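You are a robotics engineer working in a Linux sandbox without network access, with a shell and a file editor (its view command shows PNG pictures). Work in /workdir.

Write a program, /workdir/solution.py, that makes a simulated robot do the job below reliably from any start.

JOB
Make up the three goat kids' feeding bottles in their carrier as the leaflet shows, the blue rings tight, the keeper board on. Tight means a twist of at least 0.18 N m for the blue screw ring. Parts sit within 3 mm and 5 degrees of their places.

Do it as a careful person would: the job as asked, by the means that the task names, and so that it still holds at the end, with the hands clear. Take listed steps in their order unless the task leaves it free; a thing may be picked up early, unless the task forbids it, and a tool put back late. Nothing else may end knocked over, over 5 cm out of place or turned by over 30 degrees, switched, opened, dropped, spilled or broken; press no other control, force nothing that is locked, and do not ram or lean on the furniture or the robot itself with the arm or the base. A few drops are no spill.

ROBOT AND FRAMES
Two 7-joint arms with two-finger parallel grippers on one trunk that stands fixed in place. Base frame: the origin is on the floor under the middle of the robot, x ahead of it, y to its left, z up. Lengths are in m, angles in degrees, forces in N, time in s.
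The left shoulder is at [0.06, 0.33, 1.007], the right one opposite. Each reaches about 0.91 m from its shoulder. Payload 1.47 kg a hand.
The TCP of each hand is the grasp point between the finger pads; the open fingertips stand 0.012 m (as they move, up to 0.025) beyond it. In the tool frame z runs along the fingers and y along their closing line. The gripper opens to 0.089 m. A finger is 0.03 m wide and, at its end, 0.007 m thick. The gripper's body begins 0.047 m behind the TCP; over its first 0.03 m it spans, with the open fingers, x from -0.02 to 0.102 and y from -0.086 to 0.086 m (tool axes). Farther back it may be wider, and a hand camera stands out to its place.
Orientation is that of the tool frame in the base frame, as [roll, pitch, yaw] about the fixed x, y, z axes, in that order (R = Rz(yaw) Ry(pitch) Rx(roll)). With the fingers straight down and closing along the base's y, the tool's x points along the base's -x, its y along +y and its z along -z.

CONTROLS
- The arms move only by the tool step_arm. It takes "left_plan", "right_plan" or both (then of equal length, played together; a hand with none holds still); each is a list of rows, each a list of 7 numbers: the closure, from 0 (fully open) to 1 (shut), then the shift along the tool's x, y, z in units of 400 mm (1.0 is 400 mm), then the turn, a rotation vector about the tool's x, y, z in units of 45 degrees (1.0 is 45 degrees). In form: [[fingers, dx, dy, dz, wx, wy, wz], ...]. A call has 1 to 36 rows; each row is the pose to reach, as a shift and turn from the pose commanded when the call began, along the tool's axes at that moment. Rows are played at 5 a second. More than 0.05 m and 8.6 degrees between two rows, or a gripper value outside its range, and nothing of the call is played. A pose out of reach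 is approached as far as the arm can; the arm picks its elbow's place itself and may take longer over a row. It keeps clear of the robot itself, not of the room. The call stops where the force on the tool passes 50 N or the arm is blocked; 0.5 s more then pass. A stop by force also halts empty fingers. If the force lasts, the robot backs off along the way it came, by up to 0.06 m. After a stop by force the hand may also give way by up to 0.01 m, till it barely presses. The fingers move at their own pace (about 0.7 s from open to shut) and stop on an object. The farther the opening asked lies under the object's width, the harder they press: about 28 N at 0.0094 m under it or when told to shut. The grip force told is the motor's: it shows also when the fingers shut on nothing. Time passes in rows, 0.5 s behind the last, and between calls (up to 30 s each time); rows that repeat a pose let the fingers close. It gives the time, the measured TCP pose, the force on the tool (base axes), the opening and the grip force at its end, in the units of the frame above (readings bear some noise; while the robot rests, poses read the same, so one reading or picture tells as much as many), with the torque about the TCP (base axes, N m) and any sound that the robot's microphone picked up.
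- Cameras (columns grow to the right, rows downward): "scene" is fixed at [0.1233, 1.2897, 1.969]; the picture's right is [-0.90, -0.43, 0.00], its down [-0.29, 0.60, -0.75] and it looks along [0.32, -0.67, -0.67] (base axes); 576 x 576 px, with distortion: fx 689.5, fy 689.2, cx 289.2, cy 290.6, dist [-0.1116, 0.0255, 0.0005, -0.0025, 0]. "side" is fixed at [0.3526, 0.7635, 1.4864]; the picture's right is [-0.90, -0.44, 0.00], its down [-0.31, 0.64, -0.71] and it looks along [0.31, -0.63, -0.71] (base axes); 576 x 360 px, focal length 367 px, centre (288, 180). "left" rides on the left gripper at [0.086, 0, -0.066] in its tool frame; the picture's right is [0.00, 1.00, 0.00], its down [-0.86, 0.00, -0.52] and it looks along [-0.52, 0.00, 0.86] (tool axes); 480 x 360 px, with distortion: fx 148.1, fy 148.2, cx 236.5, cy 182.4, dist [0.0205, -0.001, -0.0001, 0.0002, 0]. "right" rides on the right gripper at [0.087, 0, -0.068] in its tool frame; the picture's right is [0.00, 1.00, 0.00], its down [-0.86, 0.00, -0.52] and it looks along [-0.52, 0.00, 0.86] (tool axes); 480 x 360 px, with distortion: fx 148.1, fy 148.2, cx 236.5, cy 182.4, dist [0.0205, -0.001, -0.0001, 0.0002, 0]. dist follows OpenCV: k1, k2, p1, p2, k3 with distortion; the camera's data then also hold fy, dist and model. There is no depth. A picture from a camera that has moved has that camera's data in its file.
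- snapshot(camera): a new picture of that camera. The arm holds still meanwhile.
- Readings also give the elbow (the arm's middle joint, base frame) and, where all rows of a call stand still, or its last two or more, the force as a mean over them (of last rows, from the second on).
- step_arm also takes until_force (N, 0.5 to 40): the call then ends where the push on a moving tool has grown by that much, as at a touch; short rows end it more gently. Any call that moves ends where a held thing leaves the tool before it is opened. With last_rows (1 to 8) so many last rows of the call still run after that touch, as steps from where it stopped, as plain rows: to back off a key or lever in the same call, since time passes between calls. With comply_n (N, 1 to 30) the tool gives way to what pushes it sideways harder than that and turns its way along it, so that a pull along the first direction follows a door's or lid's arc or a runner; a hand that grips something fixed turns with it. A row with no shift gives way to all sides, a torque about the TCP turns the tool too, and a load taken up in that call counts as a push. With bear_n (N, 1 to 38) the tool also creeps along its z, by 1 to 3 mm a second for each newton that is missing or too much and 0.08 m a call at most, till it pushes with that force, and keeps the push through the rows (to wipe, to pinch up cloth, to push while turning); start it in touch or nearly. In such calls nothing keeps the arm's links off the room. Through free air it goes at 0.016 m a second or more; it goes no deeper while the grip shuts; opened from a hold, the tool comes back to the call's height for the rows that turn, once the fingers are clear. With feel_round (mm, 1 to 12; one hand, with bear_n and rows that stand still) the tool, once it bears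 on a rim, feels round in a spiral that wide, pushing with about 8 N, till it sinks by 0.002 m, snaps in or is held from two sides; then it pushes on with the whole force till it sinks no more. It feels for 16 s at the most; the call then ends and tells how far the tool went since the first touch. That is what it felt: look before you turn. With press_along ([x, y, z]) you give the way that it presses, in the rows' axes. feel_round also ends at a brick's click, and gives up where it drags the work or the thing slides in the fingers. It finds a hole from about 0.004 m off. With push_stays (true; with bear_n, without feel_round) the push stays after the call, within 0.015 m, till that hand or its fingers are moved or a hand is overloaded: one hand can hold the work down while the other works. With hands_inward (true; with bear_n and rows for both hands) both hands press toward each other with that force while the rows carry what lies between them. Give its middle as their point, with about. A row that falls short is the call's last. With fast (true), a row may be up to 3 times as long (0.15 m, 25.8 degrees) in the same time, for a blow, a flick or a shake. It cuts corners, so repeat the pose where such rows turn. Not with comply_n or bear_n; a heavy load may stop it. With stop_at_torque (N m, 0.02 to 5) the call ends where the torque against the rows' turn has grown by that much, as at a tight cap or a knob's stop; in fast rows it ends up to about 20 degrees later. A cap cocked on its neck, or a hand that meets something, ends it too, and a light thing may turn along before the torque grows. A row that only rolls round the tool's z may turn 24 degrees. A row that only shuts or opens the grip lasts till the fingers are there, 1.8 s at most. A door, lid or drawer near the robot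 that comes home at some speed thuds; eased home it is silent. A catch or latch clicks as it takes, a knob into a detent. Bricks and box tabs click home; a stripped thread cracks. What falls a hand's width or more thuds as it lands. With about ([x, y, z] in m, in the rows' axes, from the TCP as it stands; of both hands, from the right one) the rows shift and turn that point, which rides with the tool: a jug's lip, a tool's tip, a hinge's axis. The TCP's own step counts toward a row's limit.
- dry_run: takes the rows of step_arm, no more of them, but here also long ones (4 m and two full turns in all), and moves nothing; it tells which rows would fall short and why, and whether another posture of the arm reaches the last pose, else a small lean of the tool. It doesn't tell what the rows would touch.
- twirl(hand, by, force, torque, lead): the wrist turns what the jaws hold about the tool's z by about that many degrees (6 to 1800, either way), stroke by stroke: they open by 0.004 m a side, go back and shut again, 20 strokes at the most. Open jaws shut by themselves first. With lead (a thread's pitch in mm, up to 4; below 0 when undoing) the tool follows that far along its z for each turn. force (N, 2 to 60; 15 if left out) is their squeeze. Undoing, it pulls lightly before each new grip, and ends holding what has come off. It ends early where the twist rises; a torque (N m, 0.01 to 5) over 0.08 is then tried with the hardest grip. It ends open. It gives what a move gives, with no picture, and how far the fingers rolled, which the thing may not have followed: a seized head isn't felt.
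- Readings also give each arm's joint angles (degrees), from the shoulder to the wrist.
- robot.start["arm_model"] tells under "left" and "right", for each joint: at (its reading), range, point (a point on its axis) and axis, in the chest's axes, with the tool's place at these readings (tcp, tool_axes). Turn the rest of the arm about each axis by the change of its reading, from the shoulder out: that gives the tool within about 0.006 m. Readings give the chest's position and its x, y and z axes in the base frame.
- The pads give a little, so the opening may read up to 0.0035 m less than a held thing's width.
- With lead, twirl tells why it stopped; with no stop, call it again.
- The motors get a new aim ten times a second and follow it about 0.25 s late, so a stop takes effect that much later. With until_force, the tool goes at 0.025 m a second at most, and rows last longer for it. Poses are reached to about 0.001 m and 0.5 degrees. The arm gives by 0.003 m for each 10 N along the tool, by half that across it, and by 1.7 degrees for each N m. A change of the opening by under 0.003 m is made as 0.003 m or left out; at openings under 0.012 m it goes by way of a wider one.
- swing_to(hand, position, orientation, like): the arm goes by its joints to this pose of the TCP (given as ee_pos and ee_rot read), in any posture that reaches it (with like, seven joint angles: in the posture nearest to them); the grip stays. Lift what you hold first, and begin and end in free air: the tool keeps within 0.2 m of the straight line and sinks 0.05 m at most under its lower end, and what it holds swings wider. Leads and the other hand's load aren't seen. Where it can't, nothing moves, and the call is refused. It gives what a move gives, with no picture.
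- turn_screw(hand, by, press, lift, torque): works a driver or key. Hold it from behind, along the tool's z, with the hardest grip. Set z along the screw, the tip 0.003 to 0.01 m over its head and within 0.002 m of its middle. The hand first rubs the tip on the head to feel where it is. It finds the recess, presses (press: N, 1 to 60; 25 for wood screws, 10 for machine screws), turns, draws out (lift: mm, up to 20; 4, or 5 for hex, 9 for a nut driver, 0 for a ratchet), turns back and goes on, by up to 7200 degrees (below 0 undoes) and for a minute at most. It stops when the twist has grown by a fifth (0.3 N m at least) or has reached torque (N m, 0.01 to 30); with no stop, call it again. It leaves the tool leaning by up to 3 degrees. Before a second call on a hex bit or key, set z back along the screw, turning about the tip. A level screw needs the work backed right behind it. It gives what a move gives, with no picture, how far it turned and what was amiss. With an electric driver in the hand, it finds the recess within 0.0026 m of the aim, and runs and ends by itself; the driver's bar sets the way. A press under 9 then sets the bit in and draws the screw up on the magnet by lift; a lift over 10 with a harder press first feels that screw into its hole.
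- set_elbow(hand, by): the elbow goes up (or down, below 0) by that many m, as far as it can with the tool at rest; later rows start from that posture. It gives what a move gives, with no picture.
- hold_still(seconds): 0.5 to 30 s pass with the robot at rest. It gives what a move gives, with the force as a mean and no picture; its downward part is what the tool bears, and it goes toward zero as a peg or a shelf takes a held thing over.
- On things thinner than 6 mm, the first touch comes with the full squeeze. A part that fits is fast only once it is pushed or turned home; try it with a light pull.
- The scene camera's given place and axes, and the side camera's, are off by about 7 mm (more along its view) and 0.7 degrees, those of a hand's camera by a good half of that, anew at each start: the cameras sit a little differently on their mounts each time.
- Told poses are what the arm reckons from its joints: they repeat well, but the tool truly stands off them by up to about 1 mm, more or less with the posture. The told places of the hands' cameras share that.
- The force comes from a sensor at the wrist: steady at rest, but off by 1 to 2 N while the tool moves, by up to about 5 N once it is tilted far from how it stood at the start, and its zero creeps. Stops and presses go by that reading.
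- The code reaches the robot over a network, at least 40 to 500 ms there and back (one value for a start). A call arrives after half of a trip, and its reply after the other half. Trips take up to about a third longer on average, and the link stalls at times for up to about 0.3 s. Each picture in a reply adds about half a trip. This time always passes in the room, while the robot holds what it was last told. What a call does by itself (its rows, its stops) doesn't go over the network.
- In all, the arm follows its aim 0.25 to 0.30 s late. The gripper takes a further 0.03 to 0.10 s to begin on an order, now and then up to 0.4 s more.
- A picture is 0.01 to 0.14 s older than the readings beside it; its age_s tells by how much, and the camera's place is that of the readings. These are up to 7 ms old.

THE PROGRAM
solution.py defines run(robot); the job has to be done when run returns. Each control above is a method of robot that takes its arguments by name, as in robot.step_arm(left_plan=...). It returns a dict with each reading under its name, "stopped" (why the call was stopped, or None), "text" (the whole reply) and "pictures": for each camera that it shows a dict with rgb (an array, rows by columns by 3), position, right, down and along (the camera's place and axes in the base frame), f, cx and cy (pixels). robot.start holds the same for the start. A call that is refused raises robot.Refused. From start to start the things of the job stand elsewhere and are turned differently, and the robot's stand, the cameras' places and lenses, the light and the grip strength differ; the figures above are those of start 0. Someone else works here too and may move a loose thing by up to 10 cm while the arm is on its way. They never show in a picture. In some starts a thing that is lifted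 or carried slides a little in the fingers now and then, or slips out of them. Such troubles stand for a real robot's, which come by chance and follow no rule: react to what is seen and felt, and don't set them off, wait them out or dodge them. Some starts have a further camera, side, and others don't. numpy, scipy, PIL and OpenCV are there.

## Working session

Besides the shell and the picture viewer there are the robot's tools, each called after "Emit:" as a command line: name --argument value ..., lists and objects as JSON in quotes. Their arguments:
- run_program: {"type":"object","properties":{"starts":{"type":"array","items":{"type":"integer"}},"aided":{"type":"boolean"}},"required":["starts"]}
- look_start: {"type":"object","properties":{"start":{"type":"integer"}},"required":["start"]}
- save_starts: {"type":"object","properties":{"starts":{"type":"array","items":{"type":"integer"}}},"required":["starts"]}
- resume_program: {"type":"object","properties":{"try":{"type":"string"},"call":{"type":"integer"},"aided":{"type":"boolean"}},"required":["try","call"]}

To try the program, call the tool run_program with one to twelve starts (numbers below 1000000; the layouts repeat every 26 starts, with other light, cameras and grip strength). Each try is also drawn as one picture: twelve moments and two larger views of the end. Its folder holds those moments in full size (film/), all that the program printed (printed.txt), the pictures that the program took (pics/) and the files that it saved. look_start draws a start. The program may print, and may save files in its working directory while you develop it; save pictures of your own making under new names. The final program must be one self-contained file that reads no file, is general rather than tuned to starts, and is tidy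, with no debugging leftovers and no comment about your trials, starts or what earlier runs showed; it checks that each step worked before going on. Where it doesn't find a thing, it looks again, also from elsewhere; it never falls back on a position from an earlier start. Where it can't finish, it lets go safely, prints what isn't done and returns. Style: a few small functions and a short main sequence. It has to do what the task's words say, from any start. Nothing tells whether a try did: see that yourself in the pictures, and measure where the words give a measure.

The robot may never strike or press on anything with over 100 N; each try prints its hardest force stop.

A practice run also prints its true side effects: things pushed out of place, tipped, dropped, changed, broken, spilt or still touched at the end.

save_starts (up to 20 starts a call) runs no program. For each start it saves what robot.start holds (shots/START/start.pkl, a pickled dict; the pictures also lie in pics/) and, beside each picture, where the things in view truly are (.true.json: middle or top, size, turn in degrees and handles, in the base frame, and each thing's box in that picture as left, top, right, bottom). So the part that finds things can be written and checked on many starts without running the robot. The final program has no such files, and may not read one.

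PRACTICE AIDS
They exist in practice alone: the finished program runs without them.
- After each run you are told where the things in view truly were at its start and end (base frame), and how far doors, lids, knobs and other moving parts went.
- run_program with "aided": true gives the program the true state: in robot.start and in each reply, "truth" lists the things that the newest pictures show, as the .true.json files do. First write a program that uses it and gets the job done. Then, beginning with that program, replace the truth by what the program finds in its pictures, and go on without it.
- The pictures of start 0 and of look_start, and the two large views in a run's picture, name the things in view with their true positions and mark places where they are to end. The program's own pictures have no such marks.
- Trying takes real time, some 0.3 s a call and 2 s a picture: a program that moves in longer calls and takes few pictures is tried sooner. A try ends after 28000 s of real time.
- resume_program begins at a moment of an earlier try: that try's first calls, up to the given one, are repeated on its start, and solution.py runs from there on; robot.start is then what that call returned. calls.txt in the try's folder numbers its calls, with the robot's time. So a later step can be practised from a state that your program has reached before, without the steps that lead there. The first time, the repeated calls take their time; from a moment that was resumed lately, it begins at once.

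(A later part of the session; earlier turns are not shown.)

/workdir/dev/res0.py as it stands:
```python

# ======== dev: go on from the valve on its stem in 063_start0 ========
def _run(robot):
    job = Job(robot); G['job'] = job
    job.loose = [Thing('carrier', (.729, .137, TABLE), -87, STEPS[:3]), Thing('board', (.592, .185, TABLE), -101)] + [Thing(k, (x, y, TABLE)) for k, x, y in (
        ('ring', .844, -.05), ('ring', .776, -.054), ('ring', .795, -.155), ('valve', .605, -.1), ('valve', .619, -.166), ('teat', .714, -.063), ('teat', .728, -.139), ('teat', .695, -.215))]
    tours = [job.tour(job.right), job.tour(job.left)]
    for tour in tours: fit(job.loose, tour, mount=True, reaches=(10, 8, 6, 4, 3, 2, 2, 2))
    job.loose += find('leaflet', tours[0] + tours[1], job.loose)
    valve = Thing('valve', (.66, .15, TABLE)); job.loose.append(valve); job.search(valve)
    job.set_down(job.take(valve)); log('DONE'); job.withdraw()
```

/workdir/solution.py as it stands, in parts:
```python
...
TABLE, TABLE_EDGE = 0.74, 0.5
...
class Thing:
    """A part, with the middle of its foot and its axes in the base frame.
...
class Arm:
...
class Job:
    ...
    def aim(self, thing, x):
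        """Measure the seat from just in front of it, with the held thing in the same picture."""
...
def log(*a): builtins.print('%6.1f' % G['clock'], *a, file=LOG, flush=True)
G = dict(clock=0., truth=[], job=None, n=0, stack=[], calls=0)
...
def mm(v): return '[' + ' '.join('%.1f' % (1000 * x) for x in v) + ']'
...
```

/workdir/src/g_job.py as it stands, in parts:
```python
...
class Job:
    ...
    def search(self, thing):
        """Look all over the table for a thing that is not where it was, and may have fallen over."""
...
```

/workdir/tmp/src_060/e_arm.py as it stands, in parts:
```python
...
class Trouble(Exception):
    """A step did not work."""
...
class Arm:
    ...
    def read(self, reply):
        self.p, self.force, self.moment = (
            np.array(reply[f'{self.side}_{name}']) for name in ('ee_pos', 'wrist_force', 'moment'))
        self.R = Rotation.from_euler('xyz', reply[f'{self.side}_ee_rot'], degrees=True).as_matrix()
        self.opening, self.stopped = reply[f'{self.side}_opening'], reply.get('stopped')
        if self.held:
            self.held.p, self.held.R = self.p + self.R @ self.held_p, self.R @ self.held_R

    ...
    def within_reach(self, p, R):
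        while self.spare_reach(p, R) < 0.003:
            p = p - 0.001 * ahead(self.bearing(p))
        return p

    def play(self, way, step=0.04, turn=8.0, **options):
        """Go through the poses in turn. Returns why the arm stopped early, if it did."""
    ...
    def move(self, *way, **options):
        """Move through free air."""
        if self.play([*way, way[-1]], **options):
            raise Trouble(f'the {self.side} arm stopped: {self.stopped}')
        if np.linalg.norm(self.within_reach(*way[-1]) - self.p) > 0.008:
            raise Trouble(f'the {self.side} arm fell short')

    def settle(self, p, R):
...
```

Emit:
resume_program --try "063_start0" --call 97 --aided true

```text
start 0: the program ran to its end; ended at 297 s after 53 calls; force stops 0; side effects: none; picture: runs/064_start0/film.png
truly, at the start (base frame, m): wooden bottle carrier middle [0.729, 0.137, 0.807], turned -87.0 degrees; square feeding bottle middle [0.555, 0.38, 0.799], turned -103.0 degrees; yellow flow valve middle [0.568, -0.014, 0.751], turned -116.0 degrees; red rubber teat middle [0.714, -0.063, 0.764], turned -65.0 degrees; square feeding bottle middle [0.565, 0.515, 0.799], turned -71.0 degrees; yellow flow valve middle [0.605, -0.1, 0.751], turned -87.0 degrees; red rubber teat middle [0.728, -0.139, 0.764], turned -98.0 degrees; square feeding bottle middle [0.718, 0.391, 0.799], turned -105.0 degrees; yellow flow valve middle [0.619, -0.166, 0.751], turned -71.0 degrees; red rubber teat middle [0.695, -0.215, 0.764], turned -81.0 degrees; dark keeper board middle [0.592, 0.185, 0.746], turned -101.0 degrees; blue screw ring middle [0.844, -0.05, 0.751], turned 24.0 degrees; blue screw ring middle [0.776, -0.054, 0.751], turned -4.0 degrees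; blue screw ring middle [0.795, -0.155, 0.751], turned -22.0 degrees
truly, at the end (base frame, m): wooden bottle carrier middle [0.729, 0.137, 0.807], turned -87.0 degrees; square feeding bottle middle [0.729, 0.137, 0.814], turned -87.0 degrees; yellow flow valve middle [0.665, 0.154, 0.751], turned -130.0 degrees; red rubber teat middle [0.714, -0.063, 0.764], turned -65.0 degrees; square feeding bottle middle [0.733, 0.053, 0.814], turned -87.0 degrees; yellow flow valve middle [0.605, -0.1, 0.751], turned -87.0 degrees; red rubber teat middle [0.728, -0.139, 0.764], turned -98.0 degrees; square feeding bottle middle [0.725, 0.221, 0.814], turned -87.0 degrees; yellow flow valve middle [0.619, -0.166, 0.751], turned -71.0 degrees; red rubber teat middle [0.695, -0.215, 0.764], turned -81.0 degrees; dark keeper board middle [0.592, 0.185, 0.746], turned -101.0 degrees; blue screw ring middle [0.844, -0.05, 0.751], turned 24.0 degrees; blue screw ring middle [0.776, -0.054, 0.751], turned -4.0 degrees; blue screw ring middle [0.795, -0.155, 0.751], turned -22.0 degrees; bottle leaflet middle [0.928, 0.216, 0.873], turned -94.0 degrees
CRASH
```

```bash
cd /workdir; sed -E 's/ q\[[^]]*\]//' runs/064_start0/log.txt | cut -c1-150; dev/mk h; cat dev/drops5.py >> solution.py; python -m py_compile solution.py
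```

```text
 273.4   SEARCHED valve e[0.1 -0.4 0.4] tilt180/0 s-1.00/-1
 296.6 TROUBLE in try_to_take the right arm fell short call 53
 296.6 Traceback (most recent call last):
  File "solution.py", line 1241, in run
    try: _run(Spy(robot))
         ~~~~^^^^^^^^^^^^
  File "solution.py", line 1254, in _run
    job.set_down(job.take(valve)); log('DONE'); job.withdraw()
                 ~~~~~~~~^^^^^^^
  File "solution.py", line 855, in take
    elif self.try_to_take(arm, thing, pose(*way)):
         ~~~~~~~~~~~~~~~~^^^^^^^^^^^^^^^^^^^^^^^^
  File "solution.py", line 1198, in g
    try: r = f(s, *a, **k)
             ~^^^^^^^^^^^^
  File "solution.py", line 839, in try_to_take
    arm.rise(HOVER)
    ~~~~~~~~^^^^^^^
  File "solution.py", line 546, in rise
    self.move((self.p + UP * by, self.R))
    ~~~~~~~~~^^^^^^^^^^^^^^^^^^^^^^^^^^^^
  File "solution.py", line 538, in move
    raise Trouble(f'the {self.side} arm fell short')
<run_path>.Trouble: the right arm fell short

 296.6 END cpu 11
1243 solution.py
```

Emit:
run_program --starts '[0,3,7,12,16,21]' --aided true

```text
start 0: the program ran to its end; ended at 1244 s after 708 calls; force stops 0; side effects: none; picture: runs/065_start0/film.png
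truly, at the start (base frame, m): wooden bottle carrier middle [0.729, 0.137, 0.807], turned -87.0 degrees; square feeding bottle middle [0.555, 0.38, 0.799], turned -103.0 degrees; yellow flow valve middle [0.568, -0.014, 0.751], turned -116.0 degrees; red rubber teat middle [0.714, -0.063, 0.764], turned -65.0 degrees; square feeding bottle middle [0.565, 0.515, 0.799], turned -71.0 degrees; yellow flow valve middle [0.605, -0.1, 0.751], turned -87.0 degrees; red rubber teat middle [0.728, -0.139, 0.764], turned -98.0 degrees; square feeding bottle middle [0.718, 0.391, 0.799], turned -105.0 degrees; yellow flow valve middle [0.619, -0.166, 0.751], turned -71.0 degrees; red rubber teat middle [0.695, -0.215, 0.764], turned -81.0 degrees; dark keeper board middle [0.592, 0.185, 0.746], turned -101.0 degrees; blue screw ring middle [0.844, -0.05, 0.751], turned 24.0 degrees; blue screw ring middle [0.776, -0.054, 0.751], turned -4.0 degrees; blue screw ring middle [0.795, -0.155, 0.751], turned -22.0 degrees
truly, at the end (base frame, m): wooden bottle carrier middle [0.729, 0.137, 0.807], turned -87.0 degrees; square feeding bottle middle [0.729, 0.137, 0.814], turned -87.0 degrees; yellow flow valve middle [0.616, 0.402, 0.752], turned -168.0 degrees; red rubber teat middle [0.78, 0.48, 0.764], turned 109.0 degrees; square feeding bottle middle [0.732, 0.053, 0.814], turned -88.0 degrees; yellow flow valve middle [0.605, -0.1, 0.751], turned -87.0 degrees; red rubber teat middle [0.728, -0.139, 0.764], turned -98.0 degrees; square feeding bottle middle [0.726, 0.221, 0.814], turned -88.0 degrees; yellow flow valve middle [0.619, -0.166, 0.751], turned -71.0 degrees; red rubber teat middle [0.695, -0.215, 0.764], turned -81.0 degrees; dark keeper board middle [0.615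, 0.184, 0.746], turned -90.0 degrees; blue screw ring middle [0.844, -0.05, 0.751], turned 24.0 degrees; blue screw ring middle [0.761, 0.58, 0.751], turned -137.0 degrees; blue screw ring middle [0.795, -0.155, 0.751], turned -22.0 degrees

start 3: the program ran to its end; ended at 1097 s after 592 calls; force stops 0; side effects: none; picture: runs/065_start3/film.png
truly, at the start (base frame, m): wooden bottle carrier middle [0.729, 0.147, 0.807], turned -85.0 degrees; square feeding bottle middle [0.617, 0.328, 0.799], turned -79.0 degrees; yellow flow valve middle [0.556, -0.063, 0.751], turned -68.0 degrees; red rubber teat middle [0.649, -0.064, 0.764], turned -100.0 degrees; square feeding bottle middle [0.697, 0.531, 0.799], turned -89.0 degrees; yellow flow valve middle [0.567, -0.132, 0.751], turned -82.0 degrees; red rubber teat middle [0.745, -0.164, 0.764], turned -108.0 degrees; square feeding bottle middle [0.708, 0.397, 0.799], turned -98.0 degrees; yellow flow valve middle [0.621, -0.193, 0.751], turned -117.0 degrees; red rubber teat middle [0.683, -0.224, 0.764], turned -77.0 degrees; dark keeper board middle [0.586, 0.122, 0.746], turned -89.0 degrees; blue screw ring middle [0.745, -0.079, 0.751], turned 28.0 degrees; blue screw ring middle [0.832, -0.025, 0.751], turned 34.0 degrees; blue screw ring middle [0.88, -0.106, 0.751], turned 23.0 degrees
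truly, at the end (base frame, m): wooden bottle carrier middle [0.729, 0.147, 0.807], turned -85.0 degrees; square feeding bottle middle [0.736, 0.064, 0.814], turned -85.0 degrees; yellow flow valve middle [0.701, -0.081, 0.751], turned -1.0 degrees; red rubber teat middle [0.78, 0.539, 0.764], turned 55.0 degrees; square feeding bottle middle [0.721, 0.231, 0.814], turned -86.0 degrees; yellow flow valve middle [0.567, -0.132, 0.751], turned -82.0 degrees; red rubber teat middle [0.745, -0.164, 0.764], turned -108.0 degrees; square feeding bottle middle [0.729, 0.146, 0.814], turned -85.0 degrees; yellow flow valve middle [0.621, -0.193, 0.751], turned -117.0 degrees; red rubber teat middle [0.683, -0.224, 0.764], turned -77.0 degrees; dark keeper board middle [0.594, 0.112, 0.746], turned -90.0 degrees; blue screw ring middle [0.721, 0.379, 0.751], turned 21.0 degrees; blue screw ring middle [0.832, -0.025, 0.751], turned 34.0 degrees; blue screw ring middle [0.88, -0.106, 0.751], turned 23.0 degrees

start 7: the program ran to its end; ended at 1076 s after 617 calls; force stops 0; side effects: none; picture: runs/065_start7/film.png
truly, at the start (base frame, m): wooden bottle carrier middle [0.742, 0.172, 0.807], turned -107.0 degrees; square feeding bottle middle [0.611, 0.343, 0.799], turned -83.0 degrees; yellow flow valve middle [0.572, -0.042, 0.751], turned -91.0 degrees; red rubber teat middle [0.669, -0.044, 0.764], turned -93.0 degrees; square feeding bottle middle [0.561, 0.449, 0.799], turned -107.0 degrees; yellow flow valve middle [0.555, -0.108, 0.751], turned -97.0 degrees; red rubber teat middle [0.67, -0.138, 0.764], turned -68.0 degrees; square feeding bottle middle [0.67, 0.468, 0.799], turned -94.0 degrees; yellow flow valve middle [0.591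, -0.245, 0.751], turned -90.0 degrees; red rubber teat middle [0.658, -0.2, 0.764], turned -116.0 degrees; dark keeper board middle [0.579, 0.138, 0.746], turned -90.0 degrees; blue screw ring middle [0.767, -0.058, 0.751], turned -24.0 degrees; blue screw ring middle [0.854, -0.086, 0.751], turned 14.0 degrees; blue screw ring middle [0.751, -0.173, 0.751], turned 28.0 degrees
truly, at the end (base frame, m): wooden bottle carrier middle [0.742, 0.172, 0.807], turned -107.0 degrees; square feeding bottle middle [0.742, 0.171, 0.814], turned -107.0 degrees; yellow flow valve middle [0.722, -0.06, 0.751], turned 50.0 degrees; red rubber teat middle [0.501, 0.26, 0.748], turned -43.0 degrees; square feeding bottle middle [0.716, 0.091, 0.814], turned -107.0 degrees; yellow flow valve middle [0.555, -0.108, 0.751], turned -97.0 degrees; red rubber teat middle [0.67, -0.138, 0.764], turned -68.0 degrees; square feeding bottle middle [0.766, 0.252, 0.814], turned -107.0 degrees; yellow flow valve middle [0.591, -0.245, 0.751], turned -90.0 degrees; red rubber teat middle [0.658, -0.2, 0.764], turned -116.0 degrees; dark keeper board middle [0.585, 0.142, 0.746], turned -88.0 degrees; blue screw ring middle [0.775, 0.501, 0.751], turned -144.0 degrees; blue screw ring middle [0.854, -0.086, 0.751], turned 14.0 degrees; blue screw ring middle [0.751, -0.173, 0.751], turned 28.0 degrees

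start 12: the program ran to its end; ended at 391 s after 199 calls; force stops 0; side effects: none; picture: runs/065_start12/film.png
truly, at the start (base frame, m): wooden bottle carrier middle [0.735, 0.137, 0.807], turned -81.0 degrees; square feeding bottle middle [0.618, 0.389, 0.799], turned -55.0 degrees; yellow flow valve middle [0.57, -0.011, 0.751], turned -86.0 degrees; red rubber teat middle [0.662, -0.068, 0.764], turned -111.0 degrees; square feeding bottle middle [0.574, 0.495, 0.799], turned -85.0 degrees; yellow flow valve middle [0.562, -0.111, 0.751], turned -89.0 degrees; red rubber teat middle [0.689, -0.133, 0.764], turned -93.0 degrees; square feeding bottle middle [0.715, 0.394, 0.799], turned -100.0 degrees; yellow flow valve middle [0.627, -0.131, 0.751], turned -57.0 degrees; red rubber teat middle [0.676, -0.244, 0.764], turned -87.0 degrees; dark keeper board middle [0.569, 0.175, 0.746], turned -94.0 degrees; blue screw ring middle [0.772, -0.075, 0.751], turned 12.0 degrees; blue screw ring middle [0.891, -0.132, 0.751], turned -32.0 degrees; blue screw ring middle [0.746, -0.218, 0.751], turned 2.0 degrees
truly, at the end (base frame, m): 
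CRASH

start 16: the program ran to its end; ended at 972 s after 541 calls; force stops 0; side effects: none; picture: runs/065_start16/film.png
truly, at the start (base frame, m): wooden bottle carrier middle [0.689, 0.142, 0.807], turned -88.0 degrees; square feeding bottle middle [0.597, 0.407, 0.799], turned -78.0 degrees; yellow flow valve middle [0.56, -0.063, 0.751], turned -114.0 degrees; red rubber teat middle [0.666, -0.069, 0.764], turned -71.0 degrees; square feeding bottle middle [0.6, 0.493, 0.799], turned -89.0 degrees; yellow flow valve middle [0.548, -0.133, 0.751], turned -96.0 degrees; red rubber teat middle [0.695, -0.141, 0.764], turned -105.0 degrees; square feeding bottle middle [0.68, 0.397, 0.799], turned -111.0 degrees; yellow flow valve middle [0.63, -0.254, 0.751], turned -106.0 degrees; red rubber teat middle [0.704, -0.214, 0.764], turned -90.0 degrees; dark keeper board middle [0.583, 0.124, 0.746], turned -86.0 degrees; blue screw ring middle [0.79, 0.01, 0.751], turned -7.0 degrees; blue screw ring middle [0.753, -0.061, 0.751], turned -17.0 degrees; blue screw ring middle [0.783, -0.227, 0.751], turned -5.0 degrees
truly, at the end (base frame, m): wooden bottle carrier middle [0.689, 0.142, 0.807], turned -88.0 degrees; square feeding bottle middle [0.692, 0.058, 0.814], turned -88.0 degrees; yellow flow valve middle [0.78, 0.38, 0.751], turned 34.0 degrees; red rubber teat middle [0.604, 0.006, 0.761], turned 99.0 degrees; square feeding bottle middle [0.689, 0.142, 0.814], turned -88.0 degrees; yellow flow valve middle [0.548, -0.133, 0.751], turned -96.0 degrees; red rubber teat middle [0.695, -0.141, 0.764], turned -105.0 degrees; square feeding bottle middle [0.686, 0.226, 0.814], turned -88.0 degrees; yellow flow valve middle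 [0.63, -0.254, 0.751], turned -106.0 degrees; red rubber teat middle [0.704, -0.214, 0.764], turned -90.0 degrees; dark keeper board middle [0.585, 0.139, 0.746], turned -86.0 degrees; blue screw ring middle [0.609, 0.365, 0.762], turned 93.0 degrees; blue screw ring middle [0.753, -0.061, 0.751], turned -17.0 degrees; blue screw ring middle [0.783, -0.227, 0.751], turned -5.0 degrees

start 21: the program ran to its end; ended at 889 s after 471 calls; force stops 0; side effects: none; picture: runs/065_start21/film.png
truly, at the start (base frame, m): wooden bottle carrier middle [0.691, 0.148, 0.807], turned -87.0 degrees; square feeding bottle middle [0.561, 0.369, 0.799], turned -98.0 degrees; yellow flow valve middle [0.569, -0.069, 0.751], turned -104.0 degrees; red rubber teat middle [0.681, -0.04, 0.764], turned -105.0 degrees; square feeding bottle middle [0.63, 0.53, 0.799], turned -85.0 degrees; yellow flow valve middle [0.648, -0.11, 0.751], turned -101.0 degrees; red rubber teat middle [0.709, -0.129, 0.764], turned -94.0 degrees; square feeding bottle middle [0.642, 0.436, 0.799], turned -66.0 degrees; yellow flow valve middle [0.577, -0.165, 0.751], turned -96.0 degrees; red rubber teat middle [0.703, -0.234, 0.764], turned -58.0 degrees; dark keeper board middle [0.572, 0.15, 0.746], turned -86.0 degrees; blue screw ring middle [0.81, -0.019, 0.751], turned -15.0 degrees; blue screw ring middle [0.767, -0.103, 0.751], turned 7.0 degrees; blue screw ring middle [0.856, -0.22, 0.751], turned 22.0 degrees
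truly, at the end (base frame, m): wooden bottle carrier middle [0.691, 0.148, 0.807], turned -87.0 degrees; square feeding bottle middle [0.692, 0.148, 0.814], turned -86.0 degrees; yellow flow valve middle [0.564, -0.069, 0.751], turned -104.0 degrees; red rubber teat middle [0.681, -0.04, 0.764], turned -105.0 degrees; square feeding bottle middle [0.687, 0.233, 0.814], turned -87.0 degrees; yellow flow valve middle [0.65, -0.063, 0.751], turned -99.0 degrees; red rubber teat middle [0.628, 0.068, 0.759], turned 88.0 degrees; square feeding bottle middle [0.697, 0.065, 0.814], turned -87.0 degrees; yellow flow valve middle [0.577, -0.165, 0.751], turned -96.0 degrees; red rubber teat middle [0.703, -0.234, 0.764], turned -58.0 degrees; dark keeper board middle [0.585, 0.136, 0.746], turned -82.0 degrees; blue screw ring middle [0.81, -0.019, 0.751], turned -15.0 degrees; blue screw ring middle [0.72, 0.381, 0.751], turned 55.0 degrees; blue screw ring middle [0.856, -0.22, 0.751], turned 22.0 degrees
```

```bash
cd /workdir; W=135 dev/brief 065 | grep -v "SLIP?"; tail -12 runs/065_start12/log.txt | cut -c1-150
```

```text
== runs/065_start0 6 done; passes 11; twists  1244.0 END cpu 152
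 215.0 FALL teat off wall [32.1 -78.0 18.0] tilt 88 call 112
 248.2   SEARCHED teat e[1.7 -0.3 0.7] tilt88/94
 266.9   ROOM crosswise width 0.052 open 0.0361 True h56 l10 min angle 17
 318.2   SEARCHED teat e[0.1 0.9 1.4] tilt106/104
 390.6   SEARCHED teat e[1.1 1.2 0.0] tilt0/0
 498.0 FALL ring off wall [74.0 -58.8 11.0] tilt 180 call 275
 530.9   SEARCHED ring e[-0.6 0.6 3.2] tilt180/178
 554.9   ROOM crosswise width 0.043 open 0.0431 True h-15 l55 min angle 58
 604.5   SEARCHED ring e[0.5 0.8 0.5] tilt90/91
 682.5   SEARCHED ring no-truth
 763.7 FALL teat off wall [70.7 -65.7 11.0] tilt 106 call 431
 797.2   SEARCHED teat e[-0.1 1.1 1.2] tilt106/106
 818.0   ROOM crosswise width 0.034 open 0.0244 True h-35 l20 min angle 58
 866.2   SEARCHED teat e[0.8 0.9 0.5] tilt106/106
 934.8   SEARCHED teat e[0.9 0.7 0.0] tilt0/0
 976.8 take #148 left False valve [ 0.569 -0.01   0.74 ] h-94 l-30 open 0.0275
 999.5 FALL valve off wall [-42.7 -48.6 12.0] tilt 134 call 571
1033.2   SEARCHED valve e[0.7 -0.1 0.1] tilt134/131
1053.8   ROOM crosswise width 0.032 open 0.0099 False h71 l31 min angle 17
1056.7 take #161 right False valve [0.633 0.171 0.754] h71 l30 open 0.046
1058.7   MOVED #162 side [0.609 0.174] by [16.7 -12.0] board e[-0.4 0.6 -0.0] tilt0/0 y0.3
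1058.7   UNSEEN #162 valve e[-9.5 -26.3 -11.0] tilt46/135
1060.6   UNSEEN #163 valve e[-9.5 -26.3 -11.0] tilt46/135
1098.1   SEARCHED valve e[-5.5 -0.8 -5.6] tilt46/126
1098.1 take #172 right False valve [0.652 0.203 0.758] h10 l30 open 0.046
1169.2   SEARCHED valve e[4.3 -3.4 4.7] tilt134/65
1187.7   MOVED #186 side [0.617 0.184] by [8.4 10.4] board e[2.0 0.1 -0.0] tilt0/0 y2.4
1187.7 take #186 left False valve [0.613 0.405 0.748] h-45 l-5 open 0.0488
1194.7   UNSEEN #188 valve e[5.1 1.8 2.6] tilt133/53
1196.2 take #189 left False valve [0.61  0.398 0.748] h-17 l-25 open 0.0275
1200.2   UNSEEN #190 valve e[2.5 0.0 2.6] tilt133/53
1201.7   UNSEEN #191 valve e[2.5 0.0 2.6] tilt133/53
1232.7   SEARCHED valve e[3.0 -5.1 4.9] tilt133/64
1232.7 take #200 left False valve [0.612 0.405 0.752] h0 l25 open 0.0275
1232.7 TROUBLE in make_room there is no room to grip a valve call 706
1232.7 TROUBLE gave up valve there is no room to grip a valve
== runs/065_start12 3 done; passes 1; twists   390.8 END cpu 51
 225.7 FALL teat off wall [-66.5 -63.2 11.0] tilt 106 call 110
 261.7   SEARCHED teat e[-2.4 -0.8 0.4] tilt106/99
 282.1   ROOM crosswise width 0.052 open 0.014 False h82 l20 min angle 37
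 285.9 TROUBLE in try_to_take the right arm fell short call 143
 285.9 TROUBLE gave up teat the right arm fell short
 338.2   MOVED #41 target [ 0.748 -0.086] by [86.9 -44.3] ring e[-0.4 -1.6 0.0] tilt0/0
 338.2 take #41 left False ring [ 0.748 -0.086  0.74 ] h-31 l15 open 0.0568
 368.7   MOVED #44 side [0.561 0.179] by [-8.4 4.6] board e[-0.1 0.0 -0.0] tilt0/0 y0.7
  File "solution.py", line 1241, in run
  File "solution.py", line 1285, in _run
  File "solution.py", line 1264, in lay
ValueError: min() iterable argument is empty
== runs/065_start16 5 done; passes 7; twists   971.8 END cpu 115
 245.7 FALL teat off wall [-20.8 -71.3 23.0] tilt 106 call 126
 282.0   SEARCHED teat e[2.3 0.3 -1.3] tilt106/102
 299.0 take #39 left False teat [0.603 0.162 0.771] h-77 l35 open 0.0651
 308.1   ROOM crosswise width 0.052 open 0.0367 True h-77 l15 min angle 37
 357.9   SEARCHED teat e[0.8 2.0 0.5] tilt106/112
 433.5   SEARCHED teat e[1.5 0.5 0.0] tilt0/0
 518.4 FALL ring off wall [-14.1 -49.5 34.0] tilt 90 call 285
 552.8   SEARCHED ring e[0.6 -0.2 -1.0] tilt90/90
 568.1 take #81 right False ring [0.591 0.161 0.775] h32 l20 open 0.05
 573.6 take #83 right False ring [0.591 0.162 0.773] h33 l15 open 0.05
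 585.4   ROOM crosswise width 0.040 open 0.0221 False h23 l15 min angle 58
 587.9 take #85 right False ring [0.589 0.163 0.774] h23 l15 open 0.0531
 599.2   UNSEEN #86 ring e[-1.9 -1.2 -2.6] tilt90/102
 600.8 take #87 left False ring [0.593 0.168 0.773] h-42 l10 open 0.0561
 665.3   SEARCHED ring e[1.5 0.9 1.0] tilt180/177
 739.5   SEARCHED ring e[1.4 0.2 0.3] tilt90/91
 739.5 TROUBLE in make_room there is no room to grip a ring call 409
 739.5 TROUBLE gave up ring there is no room to grip a ring
 796.1 FALL teat off wall [125.7 -58.7 23.0] tilt 106 call 441
 829.2   SEARCHED teat e[0.3 -0.3 -0.5] tilt106/105
 843.6 take #125 right False teat [0.618 0.023 0.769] h2 l20 open 0.0504
 863.4   ROOM crosswise width 0.037 open 0.0151 False h1 l21 min angle 17
 866.3 TROUBLE in try_to_take the left arm fell short call 481
 866.3 TROUBLE gave up teat the left arm fell short
 895.1 FALL valve off wall [1.5 -61.0 11.0] tilt 0 call 497
 928.3   SEARCHED valve e[0.1 0.4 0.4] tilt0/0
 950.9   ROOM crosswise width 0.014 open 0.0141 True h-10 l25 min angle 58
== runs/065_start21 5 done; passes 5; twists   888.6 END cpu 105
 219.2 FALL teat off wall [130.8 -50.4 22.0] tilt 77 call 108
 254.4   SEARCHED teat e[0.6 -0.1 0.7] tilt77/77
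 272.1   ROOM crosswise width 0.047 open 0.0157 False h41 l25 min angle 17
 275.2 take #36 right False teat [0.633 0.013 0.759] h41 l25 open 0.0605
 286.6   MOVED #37 side [0.567 0.224] by [-4.9 74.5] board e[-10.1 82.1 0.0] tilt0/0 y-0.4
 286.6   UNSEEN #37 teat e[16.8 56.9 12.4] tilt106/80
 288.6   UNSEEN #38 teat e[16.8 56.9 12.4] tilt106/80
 323.1   SEARCHED teat e[-0.7 -0.5 0.9] tilt106/107
 323.1 take #47 left False teat [ 0.601 -0.066  0.759] h-0 l25 open 0.048
 337.4   MOVED #49 side [0.575 0.141] by [8.5 -83.4] board e[-1.6 -1.3 -0.0] tilt0/0 y-0.2
 401.1   SEARCHED teat e[-0.5 -0.4 0.7] tilt106/105
 476.5   SEARCHED teat e[-0.3 0.2 -0.0] tilt0/0
 570.5 FALL ring off wall [69.1 -23.1 24.0] tilt 49 call 295
 605.5   SEARCHED ring e[-0.0 -0.5 -0.9] tilt49/48
 626.0   ROOM crosswise width 0.043 open 0.0432 True h-12 l60 min angle 37
 680.5   SEARCHED ring e[0.3 -0.5 -0.0] tilt0/0
 763.2 FALL teat off wall [59.0 -43.5 21.0] tilt 80 call 401
 798.8   SEARCHED teat e[0.0 -0.6 0.6] tilt80/80
 817.7   ROOM crosswise width 0.048 open 0.0093 False h46 l46 min angle 37
 820.8 TROUBLE in try_to_take the right arm fell short call 434
 820.8 TROUBLE gave up teat the right arm fell short
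 841.4    TEXT 445  stopped in row 4 (left hand): the held thing left the tool; the commanded pose is now the 
 841.4    DROP left [0.6459, -0.1079, 0.9268] 0.0 valve {'name': 'yellow flow valve', 'centre': [0.65, -0.063, 0.751], 'size': [0.035, 
 841.4 TROUBLE gave up valve the left arm stopped: stopped in row 4 (left hand): the held thing left the tool; the commanded pose is no
 877.8   SEARCHED valve e[-0.7 -0.5 0.4] tilt0/0
== runs/065_start3 7 done; passes 10; twists  1097.0 END cpu 124
 215.1 FALL teat off wall [-115.5 -61.2 18.0] tilt 88 call 106
 251.0   SEARCHED teat e[-0.2 -0.2 1.6] tilt88/90
 272.8   ROOM crosswise width 0.052 open 0.036 True h31 l15 min angle 37
 322.8   SEARCHED teat e[-1.0 -0.0 0.5] tilt106/108
 398.7   SEARCHED teat e[-0.6 1.2 0.0] tilt0/0
 485.2 FALL ring off wall [-69.3 -24.9 22.0] tilt 90 call 257
 520.6   SEARCHED ring e[-1.0 1.1 1.6] tilt90/89
 545.1   ROOM crosswise width 0.048 open 0.0479 True h8 l40 min angle 58
 596.5   SEARCHED ring e[-1.0 0.7 0.4] tilt90/89
 677.4   SEARCHED ring e[-0.4 0.2 -0.0] tilt0/0
 763.5 FALL teat off wall [-10.9 -70.0 20.0] tilt 83 call 410
 798.2   SEARCHED teat e[0.2 0.6 -2.7] tilt83/96
 815.5   ROOM crosswise width 0.052 open 0.036 True h59 l10 min angle 17
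 868.1   SEARCHED teat e[-0.7 -0.0 0.8] tilt106/107
 898.6   MOVED #130 side [0.59  0.111] by [5.1 -11.4] board e[-3.7 -1.4 0.0] tilt0/0 y0.2
 943.1   SEARCHED teat e[-0.5 0.5 0.0] tilt0/0
1003.4 FALL valve off wall [-55.8 -31.1 11.0] tilt 0 call 540
1041.0   SEARCHED valve e[-1.1 0.9 0.4] tilt0/0
1060.6   UNSEEN #155 valve e[-0.9 0.7 0.4] tilt0/0
1062.5 take #156 left False valve [0.653 0.198 0.74 ] h-13 l30 open 0.0279
1073.6   ROOM crosswise width 0.014 open 0.0139 True h-13 l30 min angle 37
== runs/065_start7 5 done; passes 10; twists  1075.8 END cpu 135
 200.7 FALL teat off wall [114.2 -65.2 20.0] tilt 83 call 107
 232.4   SEARCHED teat e[0.8 -0.5 0.6] tilt83/84
 252.0   ROOM crosswise width 0.052 open 0.0351 True h-52 l10 min angle 37
 294.9   SEARCHED teat e[0.4 0.7 0.8] tilt106/109
 361.1   SEARCHED teat e[0.6 0.5 -0.0] tilt0/0
 441.5 FALL ring off wall [-53.6 -87.8 11.0] tilt 180 call 251
 473.6   SEARCHED ring e[-0.2 -0.2 3.0] tilt180/177
 490.7   MOVED #76 side [0.588 0.059] by [8.7 -79.0] board e[3.0 -83.5 -0.0] tilt0/0 y0.3
 494.8   ROOM crosswise width 0.043 open 0.0433 True h3 l45 min angle 37
 542.0   SEARCHED ring e[-0.1 -0.3 0.4] tilt90/93
 617.3   SEARCHED ring e[1.0 0.2 0.5] tilt180/178
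 684.2   SEARCHED ring e[0.3 0.1 -0.0] tilt90/90
 756.1   SEARCHED ring no-truth
 821.4   SEARCHED ring e[0.7 0.1 -0.1] tilt90/91
 895.7   SEARCHED ring e[1.5 0.7 -0.2] tilt180/178
 895.7 TROUBLE in make_room there is no room to grip a ring call 511
 895.7 TROUBLE gave up ring there is no room to grip a ring
 933.2   UNSEEN #152 teat e[48.5 0.9 16.0] tilt113/0
 934.7   UNSEEN #153 teat e[48.5 0.9 16.0] tilt113/0
 964.2   SEARCHED teat e[0.8 -0.2 -0.2] tilt113/114
 964.2 take #162 left False teat [0.524 0.261 0.758] h-0 l25 open 0.0257
 975.9 take #163 left False teat [0.526 0.261 0.76 ] h-8 l-30 open 0.0476
 981.3 take #165 left False teat [0.526 0.26  0.758] h-8 l-30 open 0.0503
 981.3 TROUBLE gave up teat staging
1008.5 FALL valve off wall [29.4 -21.3 11.0] tilt 0 call 580
1040.2   SEARCHED valve e[0.1 -0.5 0.4] tilt0/0
1057.5   ROOM crosswise width 0.014 open 0.0137 True h-11 l40 min angle 37
 379.3 take #45 left True ring [0.55  0.38  0.759] h6 l-30 open 0.0432 q[-23,45,23,84,-14,85,10]
 390.8 Traceback (most recent call last):
  File "solution.py", line 1241, in run
    try: _run(Spy(robot))
         ~~~~^^^^^^^^^^^^
  File "solution.py", line 1285, in _run
    thing = lay(job, kind, rnd); job.empty_hands()
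  File "solution.py", line 1264, in lay
    u = min((u for u in G['truth'] if kind in u['name']), key=lambda u: np.linalg.norm(u['centre'] - place))
ValueError: min() iterable argument is empty

 390.8 END cpu 51
```

```bash
cd /workdir; sed -n 826,848p solution.py; dev/mk h; cat dev/res0.py >> solution.py; cat >> solution.py <<'E'
_c = Arm.call
def call(a, control, **kw):
    p0, R0 = a.p, a.R; _c(a, control, **kw)
    if 'try_to_take' in G['stack'] and 'search' not in G['stack'] and control == 'step_arm':
        row = kw[a.side + '_plan'][-1]; aim = p0 + R0 @ np.array(row[1:4]) * .4
        log('   call', a.side, 'aim', aim.round(4), 'off', mm(a.p - aim), 'f', a.force, 'open', a.opening, 'l%.0f' % a.lean, (a.stopped or '')[:40])
Arm.call = call
E
```

```text
            room = clearance(obstacles(self.others(thing), p), p, R, arm.opening)
            if np.linalg.norm(p - expected) > allowed or room < 0.001:
                return False
            if arm.p[2] > p[2] + 0.01:
                arm.move((p + UP * 0.025, R))
                if arm.play([(p, R)], until_force=6):
                    arm.rise(HOVER)
                    return False
        arm.settle(p, R)
        if not arm.grip(width):
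            if thing.kind == 'valve' and thing.upright and arm.opening > 0.025 and not self.carrier.bears(thing):
                thing.turn_over()  # A valve that stands on its stem has nearly the same outline.
            arm.jaws(max(width + JAW_GAP, arm.opening + 0.007))
            arm.rise(HOVER)
            return False
        arm.hold(thing)
        arm.held_p[1] = 0
        if thing.kind == 'board':
            arm.held_R = arm.R.T @ turn_about(UP, arm.heading)
        arm.rise(0.02)
        return True

    def take(self, thing):
1243 solution.py
```

Emit:
resume_program --try "063_start0" --call 97 --aided true

```text
start 0: the program ran to its end; ended at 296 s after 53 calls; force stops 0; side effects: none; picture: runs/066_start0/film.png
truly, at the start (base frame, m): wooden bottle carrier middle [0.729, 0.137, 0.807], turned -87.0 degrees; square feeding bottle middle [0.555, 0.38, 0.799], turned -103.0 degrees; yellow flow valve middle [0.568, -0.014, 0.751], turned -116.0 degrees; red rubber teat middle [0.714, -0.063, 0.764], turned -65.0 degrees; square feeding bottle middle [0.565, 0.515, 0.799], turned -71.0 degrees; yellow flow valve middle [0.605, -0.1, 0.751], turned -87.0 degrees; red rubber teat middle [0.728, -0.139, 0.764], turned -98.0 degrees; square feeding bottle middle [0.718, 0.391, 0.799], turned -105.0 degrees; yellow flow valve middle [0.619, -0.166, 0.751], turned -71.0 degrees; red rubber teat middle [0.695, -0.215, 0.764], turned -81.0 degrees; dark keeper board middle [0.592, 0.185, 0.746], turned -101.0 degrees; blue screw ring middle [0.844, -0.05, 0.751], turned 24.0 degrees; blue screw ring middle [0.776, -0.054, 0.751], turned -4.0 degrees; blue screw ring middle [0.795, -0.155, 0.751], turned -22.0 degrees
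truly, at the end (base frame, m): wooden bottle carrier middle [0.729, 0.137, 0.807], turned -87.0 degrees; square feeding bottle middle [0.729, 0.137, 0.814], turned -87.0 degrees; yellow flow valve middle [0.667, 0.155, 0.751], turned -129.0 degrees; red rubber teat middle [0.714, -0.063, 0.764], turned -65.0 degrees; square feeding bottle middle [0.733, 0.053, 0.814], turned -87.0 degrees; yellow flow valve middle [0.605, -0.1, 0.751], turned -87.0 degrees; red rubber teat middle [0.728, -0.139, 0.764], turned -98.0 degrees; square feeding bottle middle [0.725, 0.221, 0.814], turned -87.0 degrees; yellow flow valve middle [0.619, -0.166, 0.751], turned -71.0 degrees; red rubber teat middle [0.695, -0.215, 0.764], turned -81.0 degrees; dark keeper board middle [0.592, 0.185, 0.746], turned -101.0 degrees; blue screw ring middle [0.844, -0.05, 0.751], turned 24.0 degrees; blue screw ring middle [0.776, -0.054, 0.751], turned -4.0 degrees; blue screw ring middle [0.795, -0.155, 0.751], turned -22.0 degrees; bottle leaflet middle [0.928, 0.216, 0.873], turned -94.0 degrees
CRASH
```

```bash
cd /workdir; sed -E 's/ q\[[^]]*\]//' runs/066_start0/log.txt | grep -v "^  \s*[F~^a-z_]" | cut -c1-170 | head -60
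```

```text
 273.2   SEARCHED valve e[-0.2 -0.2 0.4] tilt180/0 s-1.00/-1
 285.6    call right aim [0.653  0.1511 0.8251] off [-0.6 -0.5 -1.4] f [ 0.1 -0.2  0.4] open 0.0275 l40 
 286.9    call right aim [0.6524 0.1522 0.8051] off [0.2 -0.3 -0.3] f [-0.1 -0.1  0.4] open 0.0275 l40 
 288.6    call right aim [0.6524 0.1522 0.7801] off [0.5 0.1 2.4] f [-0.4 -0.9  3.5] open 0.0279 l40 
 289.9    call right aim [0.6537 0.1528 0.7801] off [0.1 0.2 2.3] f [-0.8 -1.3  5.2] open 0.0279 l40 
 291.0    call right aim [0.6537 0.1528 0.7801] off [0.3 0.5 2.2] f [-0.9 -1.7  6.7] open 0.0279 l40 
 292.1    call right aim [0.6537 0.1528 0.7801] off [0.5 1.4 1.8] f [-1.6 -1.7 10.2] open 0.0284 l40 
 293.1    call right aim [0.6542 0.1542 0.7819] off [0.0 -0.3 0.0] f [-1.4 -2.1 10.1] open 0.0279 l40 
 294.6    call right aim [0.6542 0.1539 0.7819] off [-0.2 0.0 -0.1] f [ 0.1 -0.3  0.5] open 0.0348 l40 
 295.8    call right aim [0.654  0.1539 0.8268] off [-0.5 -1.9 -8.0] f [-0.2 -0.1  0.4] open 0.0348 l40 
 295.8 TROUBLE in try_to_take the right arm fell short call 53
 295.8 Traceback (most recent call last):
<run_path>.Trouble: the right arm fell short

 295.8 END cpu 11
```

```bash
cd /workdir; python - <<'E'
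def sub(f,a,b):
    s=open(f).read(); assert s.count(a)==1,(f,a,s.count(a)); open(f,'w').write(s.replace(a,b))
sub('src/e_arm.py','''        """Move through free air."""
        if self.play([*way, way[-1]], **options):
            raise Trouble(f'the {self.side} arm stopped: {self.stopped}')
        if np.linalg.norm(self.within_reach(*way[-1]) - self.p) > 0.008:
            raise Trouble(f'the {self.side} arm fell short')
''','''        """Move through free air. A hand that was pressing on something needs a second go to arrive."""
        for poses in (way, way[-1:]):
            if self.play([*poses, way[-1]], **options):
                raise Trouble(f'the {self.side} arm stopped: {self.stopped}')
            if np.linalg.norm(self.within_reach(*way[-1]) - self.p) < 0.008:
                return
        raise Trouble(f'the {self.side} arm fell short')
''')
E
dev/mk h; cat dev/res0.py >> solution.py
```

```text
1245 solution.py
```

Emit:
resume_program --try "063_start0" --call 97 --aided true

```text
start 0: the program ran to its end; ended at 454 s after 138 calls; force stops 0; side effects: none; picture: runs/067_start0/film.png
truly, at the start (base frame, m): wooden bottle carrier middle [0.729, 0.137, 0.807], turned -87.0 degrees; square feeding bottle middle [0.555, 0.38, 0.799], turned -103.0 degrees; yellow flow valve middle [0.568, -0.014, 0.751], turned -116.0 degrees; red rubber teat middle [0.714, -0.063, 0.764], turned -65.0 degrees; square feeding bottle middle [0.565, 0.515, 0.799], turned -71.0 degrees; yellow flow valve middle [0.605, -0.1, 0.751], turned -87.0 degrees; red rubber teat middle [0.728, -0.139, 0.764], turned -98.0 degrees; square feeding bottle middle [0.718, 0.391, 0.799], turned -105.0 degrees; yellow flow valve middle [0.619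, -0.166, 0.751], turned -71.0 degrees; red rubber teat middle [0.695, -0.215, 0.764], turned -81.0 degrees; dark keeper board middle [0.592, 0.185, 0.746], turned -101.0 degrees; blue screw ring middle [0.844, -0.05, 0.751], turned 24.0 degrees; blue screw ring middle [0.776, -0.054, 0.751], turned -4.0 degrees; blue screw ring middle [0.795, -0.155, 0.751], turned -22.0 degrees
truly, at the end (base frame, m): wooden bottle carrier middle [0.729, 0.137, 0.807], turned -87.0 degrees; square feeding bottle middle [0.729, 0.137, 0.814], turned -87.0 degrees; yellow flow valve middle [0.781, 0.479, 0.751], turned -14.0 degrees; red rubber teat middle [0.714, -0.063, 0.764], turned -65.0 degrees; square feeding bottle middle [0.733, 0.053, 0.814], turned -87.0 degrees; yellow flow valve middle [0.605, -0.1, 0.751], turned -87.0 degrees; red rubber teat middle [0.728, -0.139, 0.764], turned -98.0 degrees; square feeding bottle middle [0.725, 0.221, 0.814], turned -87.0 degrees; yellow flow valve middle [0.619, -0.166, 0.751], turned -71.0 degrees; red rubber teat middle [0.695, -0.215, 0.764], turned -81.0 degrees; dark keeper board middle [0.592, 0.185, 0.746], turned -101.0 degrees; blue screw ring middle [0.844, -0.05, 0.751], turned 24.0 degrees; blue screw ring middle [0.776, -0.054, 0.751], turned -4.0 degrees; blue screw ring middle [0.795, -0.155, 0.751], turned -22.0 degrees
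```

```bash
cd /workdir; sed -E 's/ q\[[^]]*\]//' runs/067_start0/log.txt | cut -c1-150 | head -60; dev/mk; diff -r tmp/src_060 src
```

```text
 272.9   SEARCHED valve e[0.8 -0.9 1.2] tilt180/141 s-1.00/-1
 297.3 take #20 left True valve [0.664 0.154 0.776] h4 l41 open 0.0343
 301.8    SLIP? #21 valve e[-5.0 -5.5 -3.3] tilt109/110 s-1.00/-1 open 0.0343
 307.7   lower valve short 18.8 lat [0.4 -0.0] f [ 0.7 -0.7  0.8] stop True call 58 
 344.0   SEARCHED valve e[-0.2 0.4 -0.7] tilt134/130 s-1.00/-1
 344.0 set_down left [0.5   0.421 1.   ]
 366.5 take #32 left True valve [0.6   0.42  0.774] h17 l60 open 0.0348
 372.3    SLIP? #33 valve e[-5.9 -0.9 -2.0] tilt43/45 s-1.00/-1 open 0.0343
 381.6   lower valve short 8.3 lat [0.2 0.4] f [ 0.7 -0.3  1.1] stop True call 97 
 416.0   SEARCHED valve e[0.8 0.2 0.4] tilt0/0 s-1.00/-1
 416.0 set_down left [0.5  0.42 1.  ]
 437.6 take #44 left True valve [0.614 0.425 0.76 ] h10 l15 open 0.0141
 447.9   lower valve short -0.1 lat [0.7 -0.6] f [ 0.1 -0.2  0.1] stop True call 134 
 450.2 set_down left [0.779 0.48  0.824]
 450.2 DONE
 454.3 END cpu 30
1148 solution.py
diff -r tmp/src_060/b_shapes.py src/b_shapes.py
89a90,92
>     def turn_over(self):
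>         self.p, self.R = 2 * self.middle - self.p, self.R * (1, -1, -1)
> 
diff -r tmp/src_060/e_arm.py src/e_arm.py
85,89c85,91
<         """Move through free air."""
<         if self.play([*way, way[-1]], **options):
<             raise Trouble(f'the {self.side} arm stopped: {self.stopped}')
<         if np.linalg.norm(self.within_reach(*way[-1]) - self.p) > 0.008:
<             raise Trouble(f'the {self.side} arm fell short')
---
>         """Move through free air. A hand that was pressing on something needs a second go to arrive."""
>         for poses in (way, way[-1:]):
>             if self.play([*poses, way[-1]], **options):
>                 raise Trouble(f'the {self.side} arm stopped: {self.stopped}')
>             if np.linalg.norm(self.within_reach(*way[-1]) - self.p) < 0.008:
>                 return
>         raise Trouble(f'the {self.side} arm fell short')
diff -r tmp/src_060/f_plan.py src/f_plan.py
8,9d7
< # Parts that have fallen over are taken by their widest section, which is this far from their foot.
< WAISTS = {'bottle': .067, 'valve': .009, 'teat': .002, 'ring': .011}
49,50c47,57
< def grip_width(thing):
<     return np.ptp(thing.corners @ ahead(thing.pointing + 90)) if thing.fallen else GRIPS[thing.kind][1]
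---
> def grip_width(thing, R):
>     return np.ptp(thing.corners @ R[:, 1]) if thing.fallen else GRIPS[thing.kind][1]
> 
> 
> def contacts(thing, R):
>     """Where the jaws meet a fallen part: a bottle below its shoulder, any other where it is widest."""
>     if thing.kind == 'bottle':
>         return thing.at([(0, 0, 0.067)])
>     corners = thing.corners
>     across = corners @ R[:, 1]
>     return np.array([corners[abs(across - end) < 0.001].mean(0) for end in (across.min(), across.max())])
56,57c63,64
<         corner, up = thing.at((0, 0, WAISTS[thing.kind])), UP
<         corner[2] = max(TABLE + 0.002, corner[2] - 0.011)
---
>         places, up = contacts(thing, R), UP
>         corner = np.array([*places.mean(0)[:2], max(TABLE + 0.002, places[:, 2].min() - 0.011)])
62c69
<     return tip - R[:, 2] * fingertip(grip_width(thing))
---
>     return tip - R[:, 2] * fingertip(grip_width(thing, R))
72c79
<     room = clearance(points, p, R, grip_width(thing) + gap)
---
>     room = clearance(points, p, R, grip_width(thing, R) + gap)
diff -r tmp/src_060/g_job.py src/g_job.py
131c131,132
<             headings = thing.pointing + np.array([-180, 0, 180])
---
>             in_line = thing.pointing + np.array([-180, 0, 180])
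>             headings = [*in_line, *headings] if thing.fallen and thing.kind in SMALL else in_line
136a138,139
>         if thing.fallen and abs(ahead(heading + 90) @ thing.R[:, 2]) > 0.1:
>             return 55
156c159
<         width = grip_width(thing)
---
>         width = grip_width(thing, R)
178c181,183
<             arm.jaws(width + JAW_GAP)
---
>             if thing.kind == 'valve' and thing.upright and arm.opening > 0.025 and not self.carrier.bears(thing):
>                 thing.turn_over()  # A valve that stands on its stem has nearly the same outline.
>             arm.jaws(max(width + JAW_GAP, arm.opening + 0.007))
199d203
<                 self.search(thing)
286,287c290,291
<         thing = arm.held
<         lean, allowed = (arm.lean, 0.012) if thing.upright else (best_tipping(arm.held_R)[1], 0.04)
---
>         thing, steady = arm.held, arm.held.upright
>         lean, allowed = (arm.lean, 0.012) if steady else (best_tipping(arm.held_R)[1], 0.04)
298c302,303
<                 return self.let_go(arm, thing, TABLE)
---
>                 self.let_go(arm, thing, TABLE)
>                 return None if steady else self.search(thing)
```

```bash
cd /workdir; python - <<'E'
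def sub(f,a,b):
    s=open(f).read(); assert s.count(a)==1,(f,a,s.count(a)); open(f,'w').write(s.replace(a,b))
sub('src/g_job.py','''                return None if steady else self.search(thing)
''','''                if not steady:
                    self.search(thing)
                return
''')
sub('dev/res0.py',"valve = Thing('valve', (.66, .15, TABLE)); job.loose.append(valve); job.search(valve)","valve = Thing('valve', (.6635, .1525, TABLE)); job.loose.append(valve)")
E
dev/mk h; cat dev/res0.py >> solution.py
```

```text
1247 solution.py
```

Emit:
resume_program --try "063_start0" --call 97 --aided true

```text
start 0: the program ran to its end; ended at 387 s after 99 calls; force stops 0; side effects: pw valve is still touched; picture: runs/068_start0/film.png
truly, at the start (base frame, m): wooden bottle carrier middle [0.729, 0.137, 0.807], turned -87.0 degrees; square feeding bottle middle [0.555, 0.38, 0.799], turned -103.0 degrees; yellow flow valve middle [0.568, -0.014, 0.751], turned -116.0 degrees; red rubber teat middle [0.714, -0.063, 0.764], turned -65.0 degrees; square feeding bottle middle [0.565, 0.515, 0.799], turned -71.0 degrees; yellow flow valve middle [0.605, -0.1, 0.751], turned -87.0 degrees; red rubber teat middle [0.728, -0.139, 0.764], turned -98.0 degrees; square feeding bottle middle [0.718, 0.391, 0.799], turned -105.0 degrees; yellow flow valve middle [0.619, -0.166, 0.751], turned -71.0 degrees; red rubber teat middle [0.695, -0.215, 0.764], turned -81.0 degrees; dark keeper board middle [0.592, 0.185, 0.746], turned -101.0 degrees; blue screw ring middle [0.844, -0.05, 0.751], turned 24.0 degrees; blue screw ring middle [0.776, -0.054, 0.751], turned -4.0 degrees; blue screw ring middle [0.795, -0.155, 0.751], turned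 -22.0 degrees
truly, at the end (base frame, m): wooden bottle carrier middle [0.729, 0.137, 0.807], turned -87.0 degrees; square feeding bottle middle [0.729, 0.137, 0.814], turned -87.0 degrees; yellow flow valve middle [0.606, -0.3, 0.948], turned -127.0 degrees; red rubber teat middle [0.714, -0.063, 0.764], turned -65.0 degrees; square feeding bottle middle [0.733, 0.053, 0.814], turned -87.0 degrees; yellow flow valve middle [0.605, -0.1, 0.751], turned -87.0 degrees; red rubber teat middle [0.728, -0.139, 0.764], turned -98.0 degrees; square feeding bottle middle [0.725, 0.221, 0.814], turned -87.0 degrees; yellow flow valve middle [0.619, -0.166, 0.751], turned -71.0 degrees; red rubber teat middle [0.695, -0.215, 0.764], turned -81.0 degrees; dark keeper board middle [0.592, 0.185, 0.746], turned -101.0 degrees; blue screw ring middle [0.844, -0.05, 0.751], turned 24.0 degrees; blue screw ring middle [0.776, -0.054, 0.751], turned -4.0 degrees; blue screw ring middle [0.795, -0.155, 0.751], turned -22.0 degrees
CRASH
```

```bash
cd /workdir; sed -E 's/ q\[[^]]*\]//' runs/068_start0/log.txt | cut -c1-150 | head -60; dev/mk
```

```text
 256.8 take #10 right False valve [0.663 0.154 0.74 ] h8 l40 open 0.0284
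 267.4   UNSEEN #11 valve e[57.9 254.0 0.4] tilt0/0 s-1.00/-1
 269.1   UNSEEN #12 valve e[57.9 254.0 0.4] tilt0/0 s-1.00/-1
 386.6 TROUBLE in search a valve is lost call 99
 386.6 Traceback (most recent call last):
  File "solution.py", line 1245, in run
    try: _run(Spy(robot))
         ~~~~^^^^^^^^^^^^
  File "solution.py", line 1258, in _run
    job.set_down(job.take(valve)); log('DONE'); job.withdraw()
                 ~~~~~~~~^^^^^^^
  File "solution.py", line 857, in take
    elif self.try_to_take(arm, thing, pose(*way)):
         ~~~~~~~~~~~~~~~~^^^^^^^^^^^^^^^^^^^^^^^^
  File "solution.py", line 1202, in g
    try: r = f(s, *a, **k)
             ~^^^^^^^^^^^^
  File "solution.py", line 825, in try_to_take
    self.search(thing)
    ~~~~~~~~~~~^^^^^^^
  File "solution.py", line 1202, in g
    try: r = f(s, *a, **k)
             ~^^^^^^^^^^^^
  File "solution.py", line 742, in search
    raise Trouble(f'a {thing.kind} is lost')
<run_path>.Trouble: a valve is lost

 386.6 END cpu 27
1150 solution.py
```

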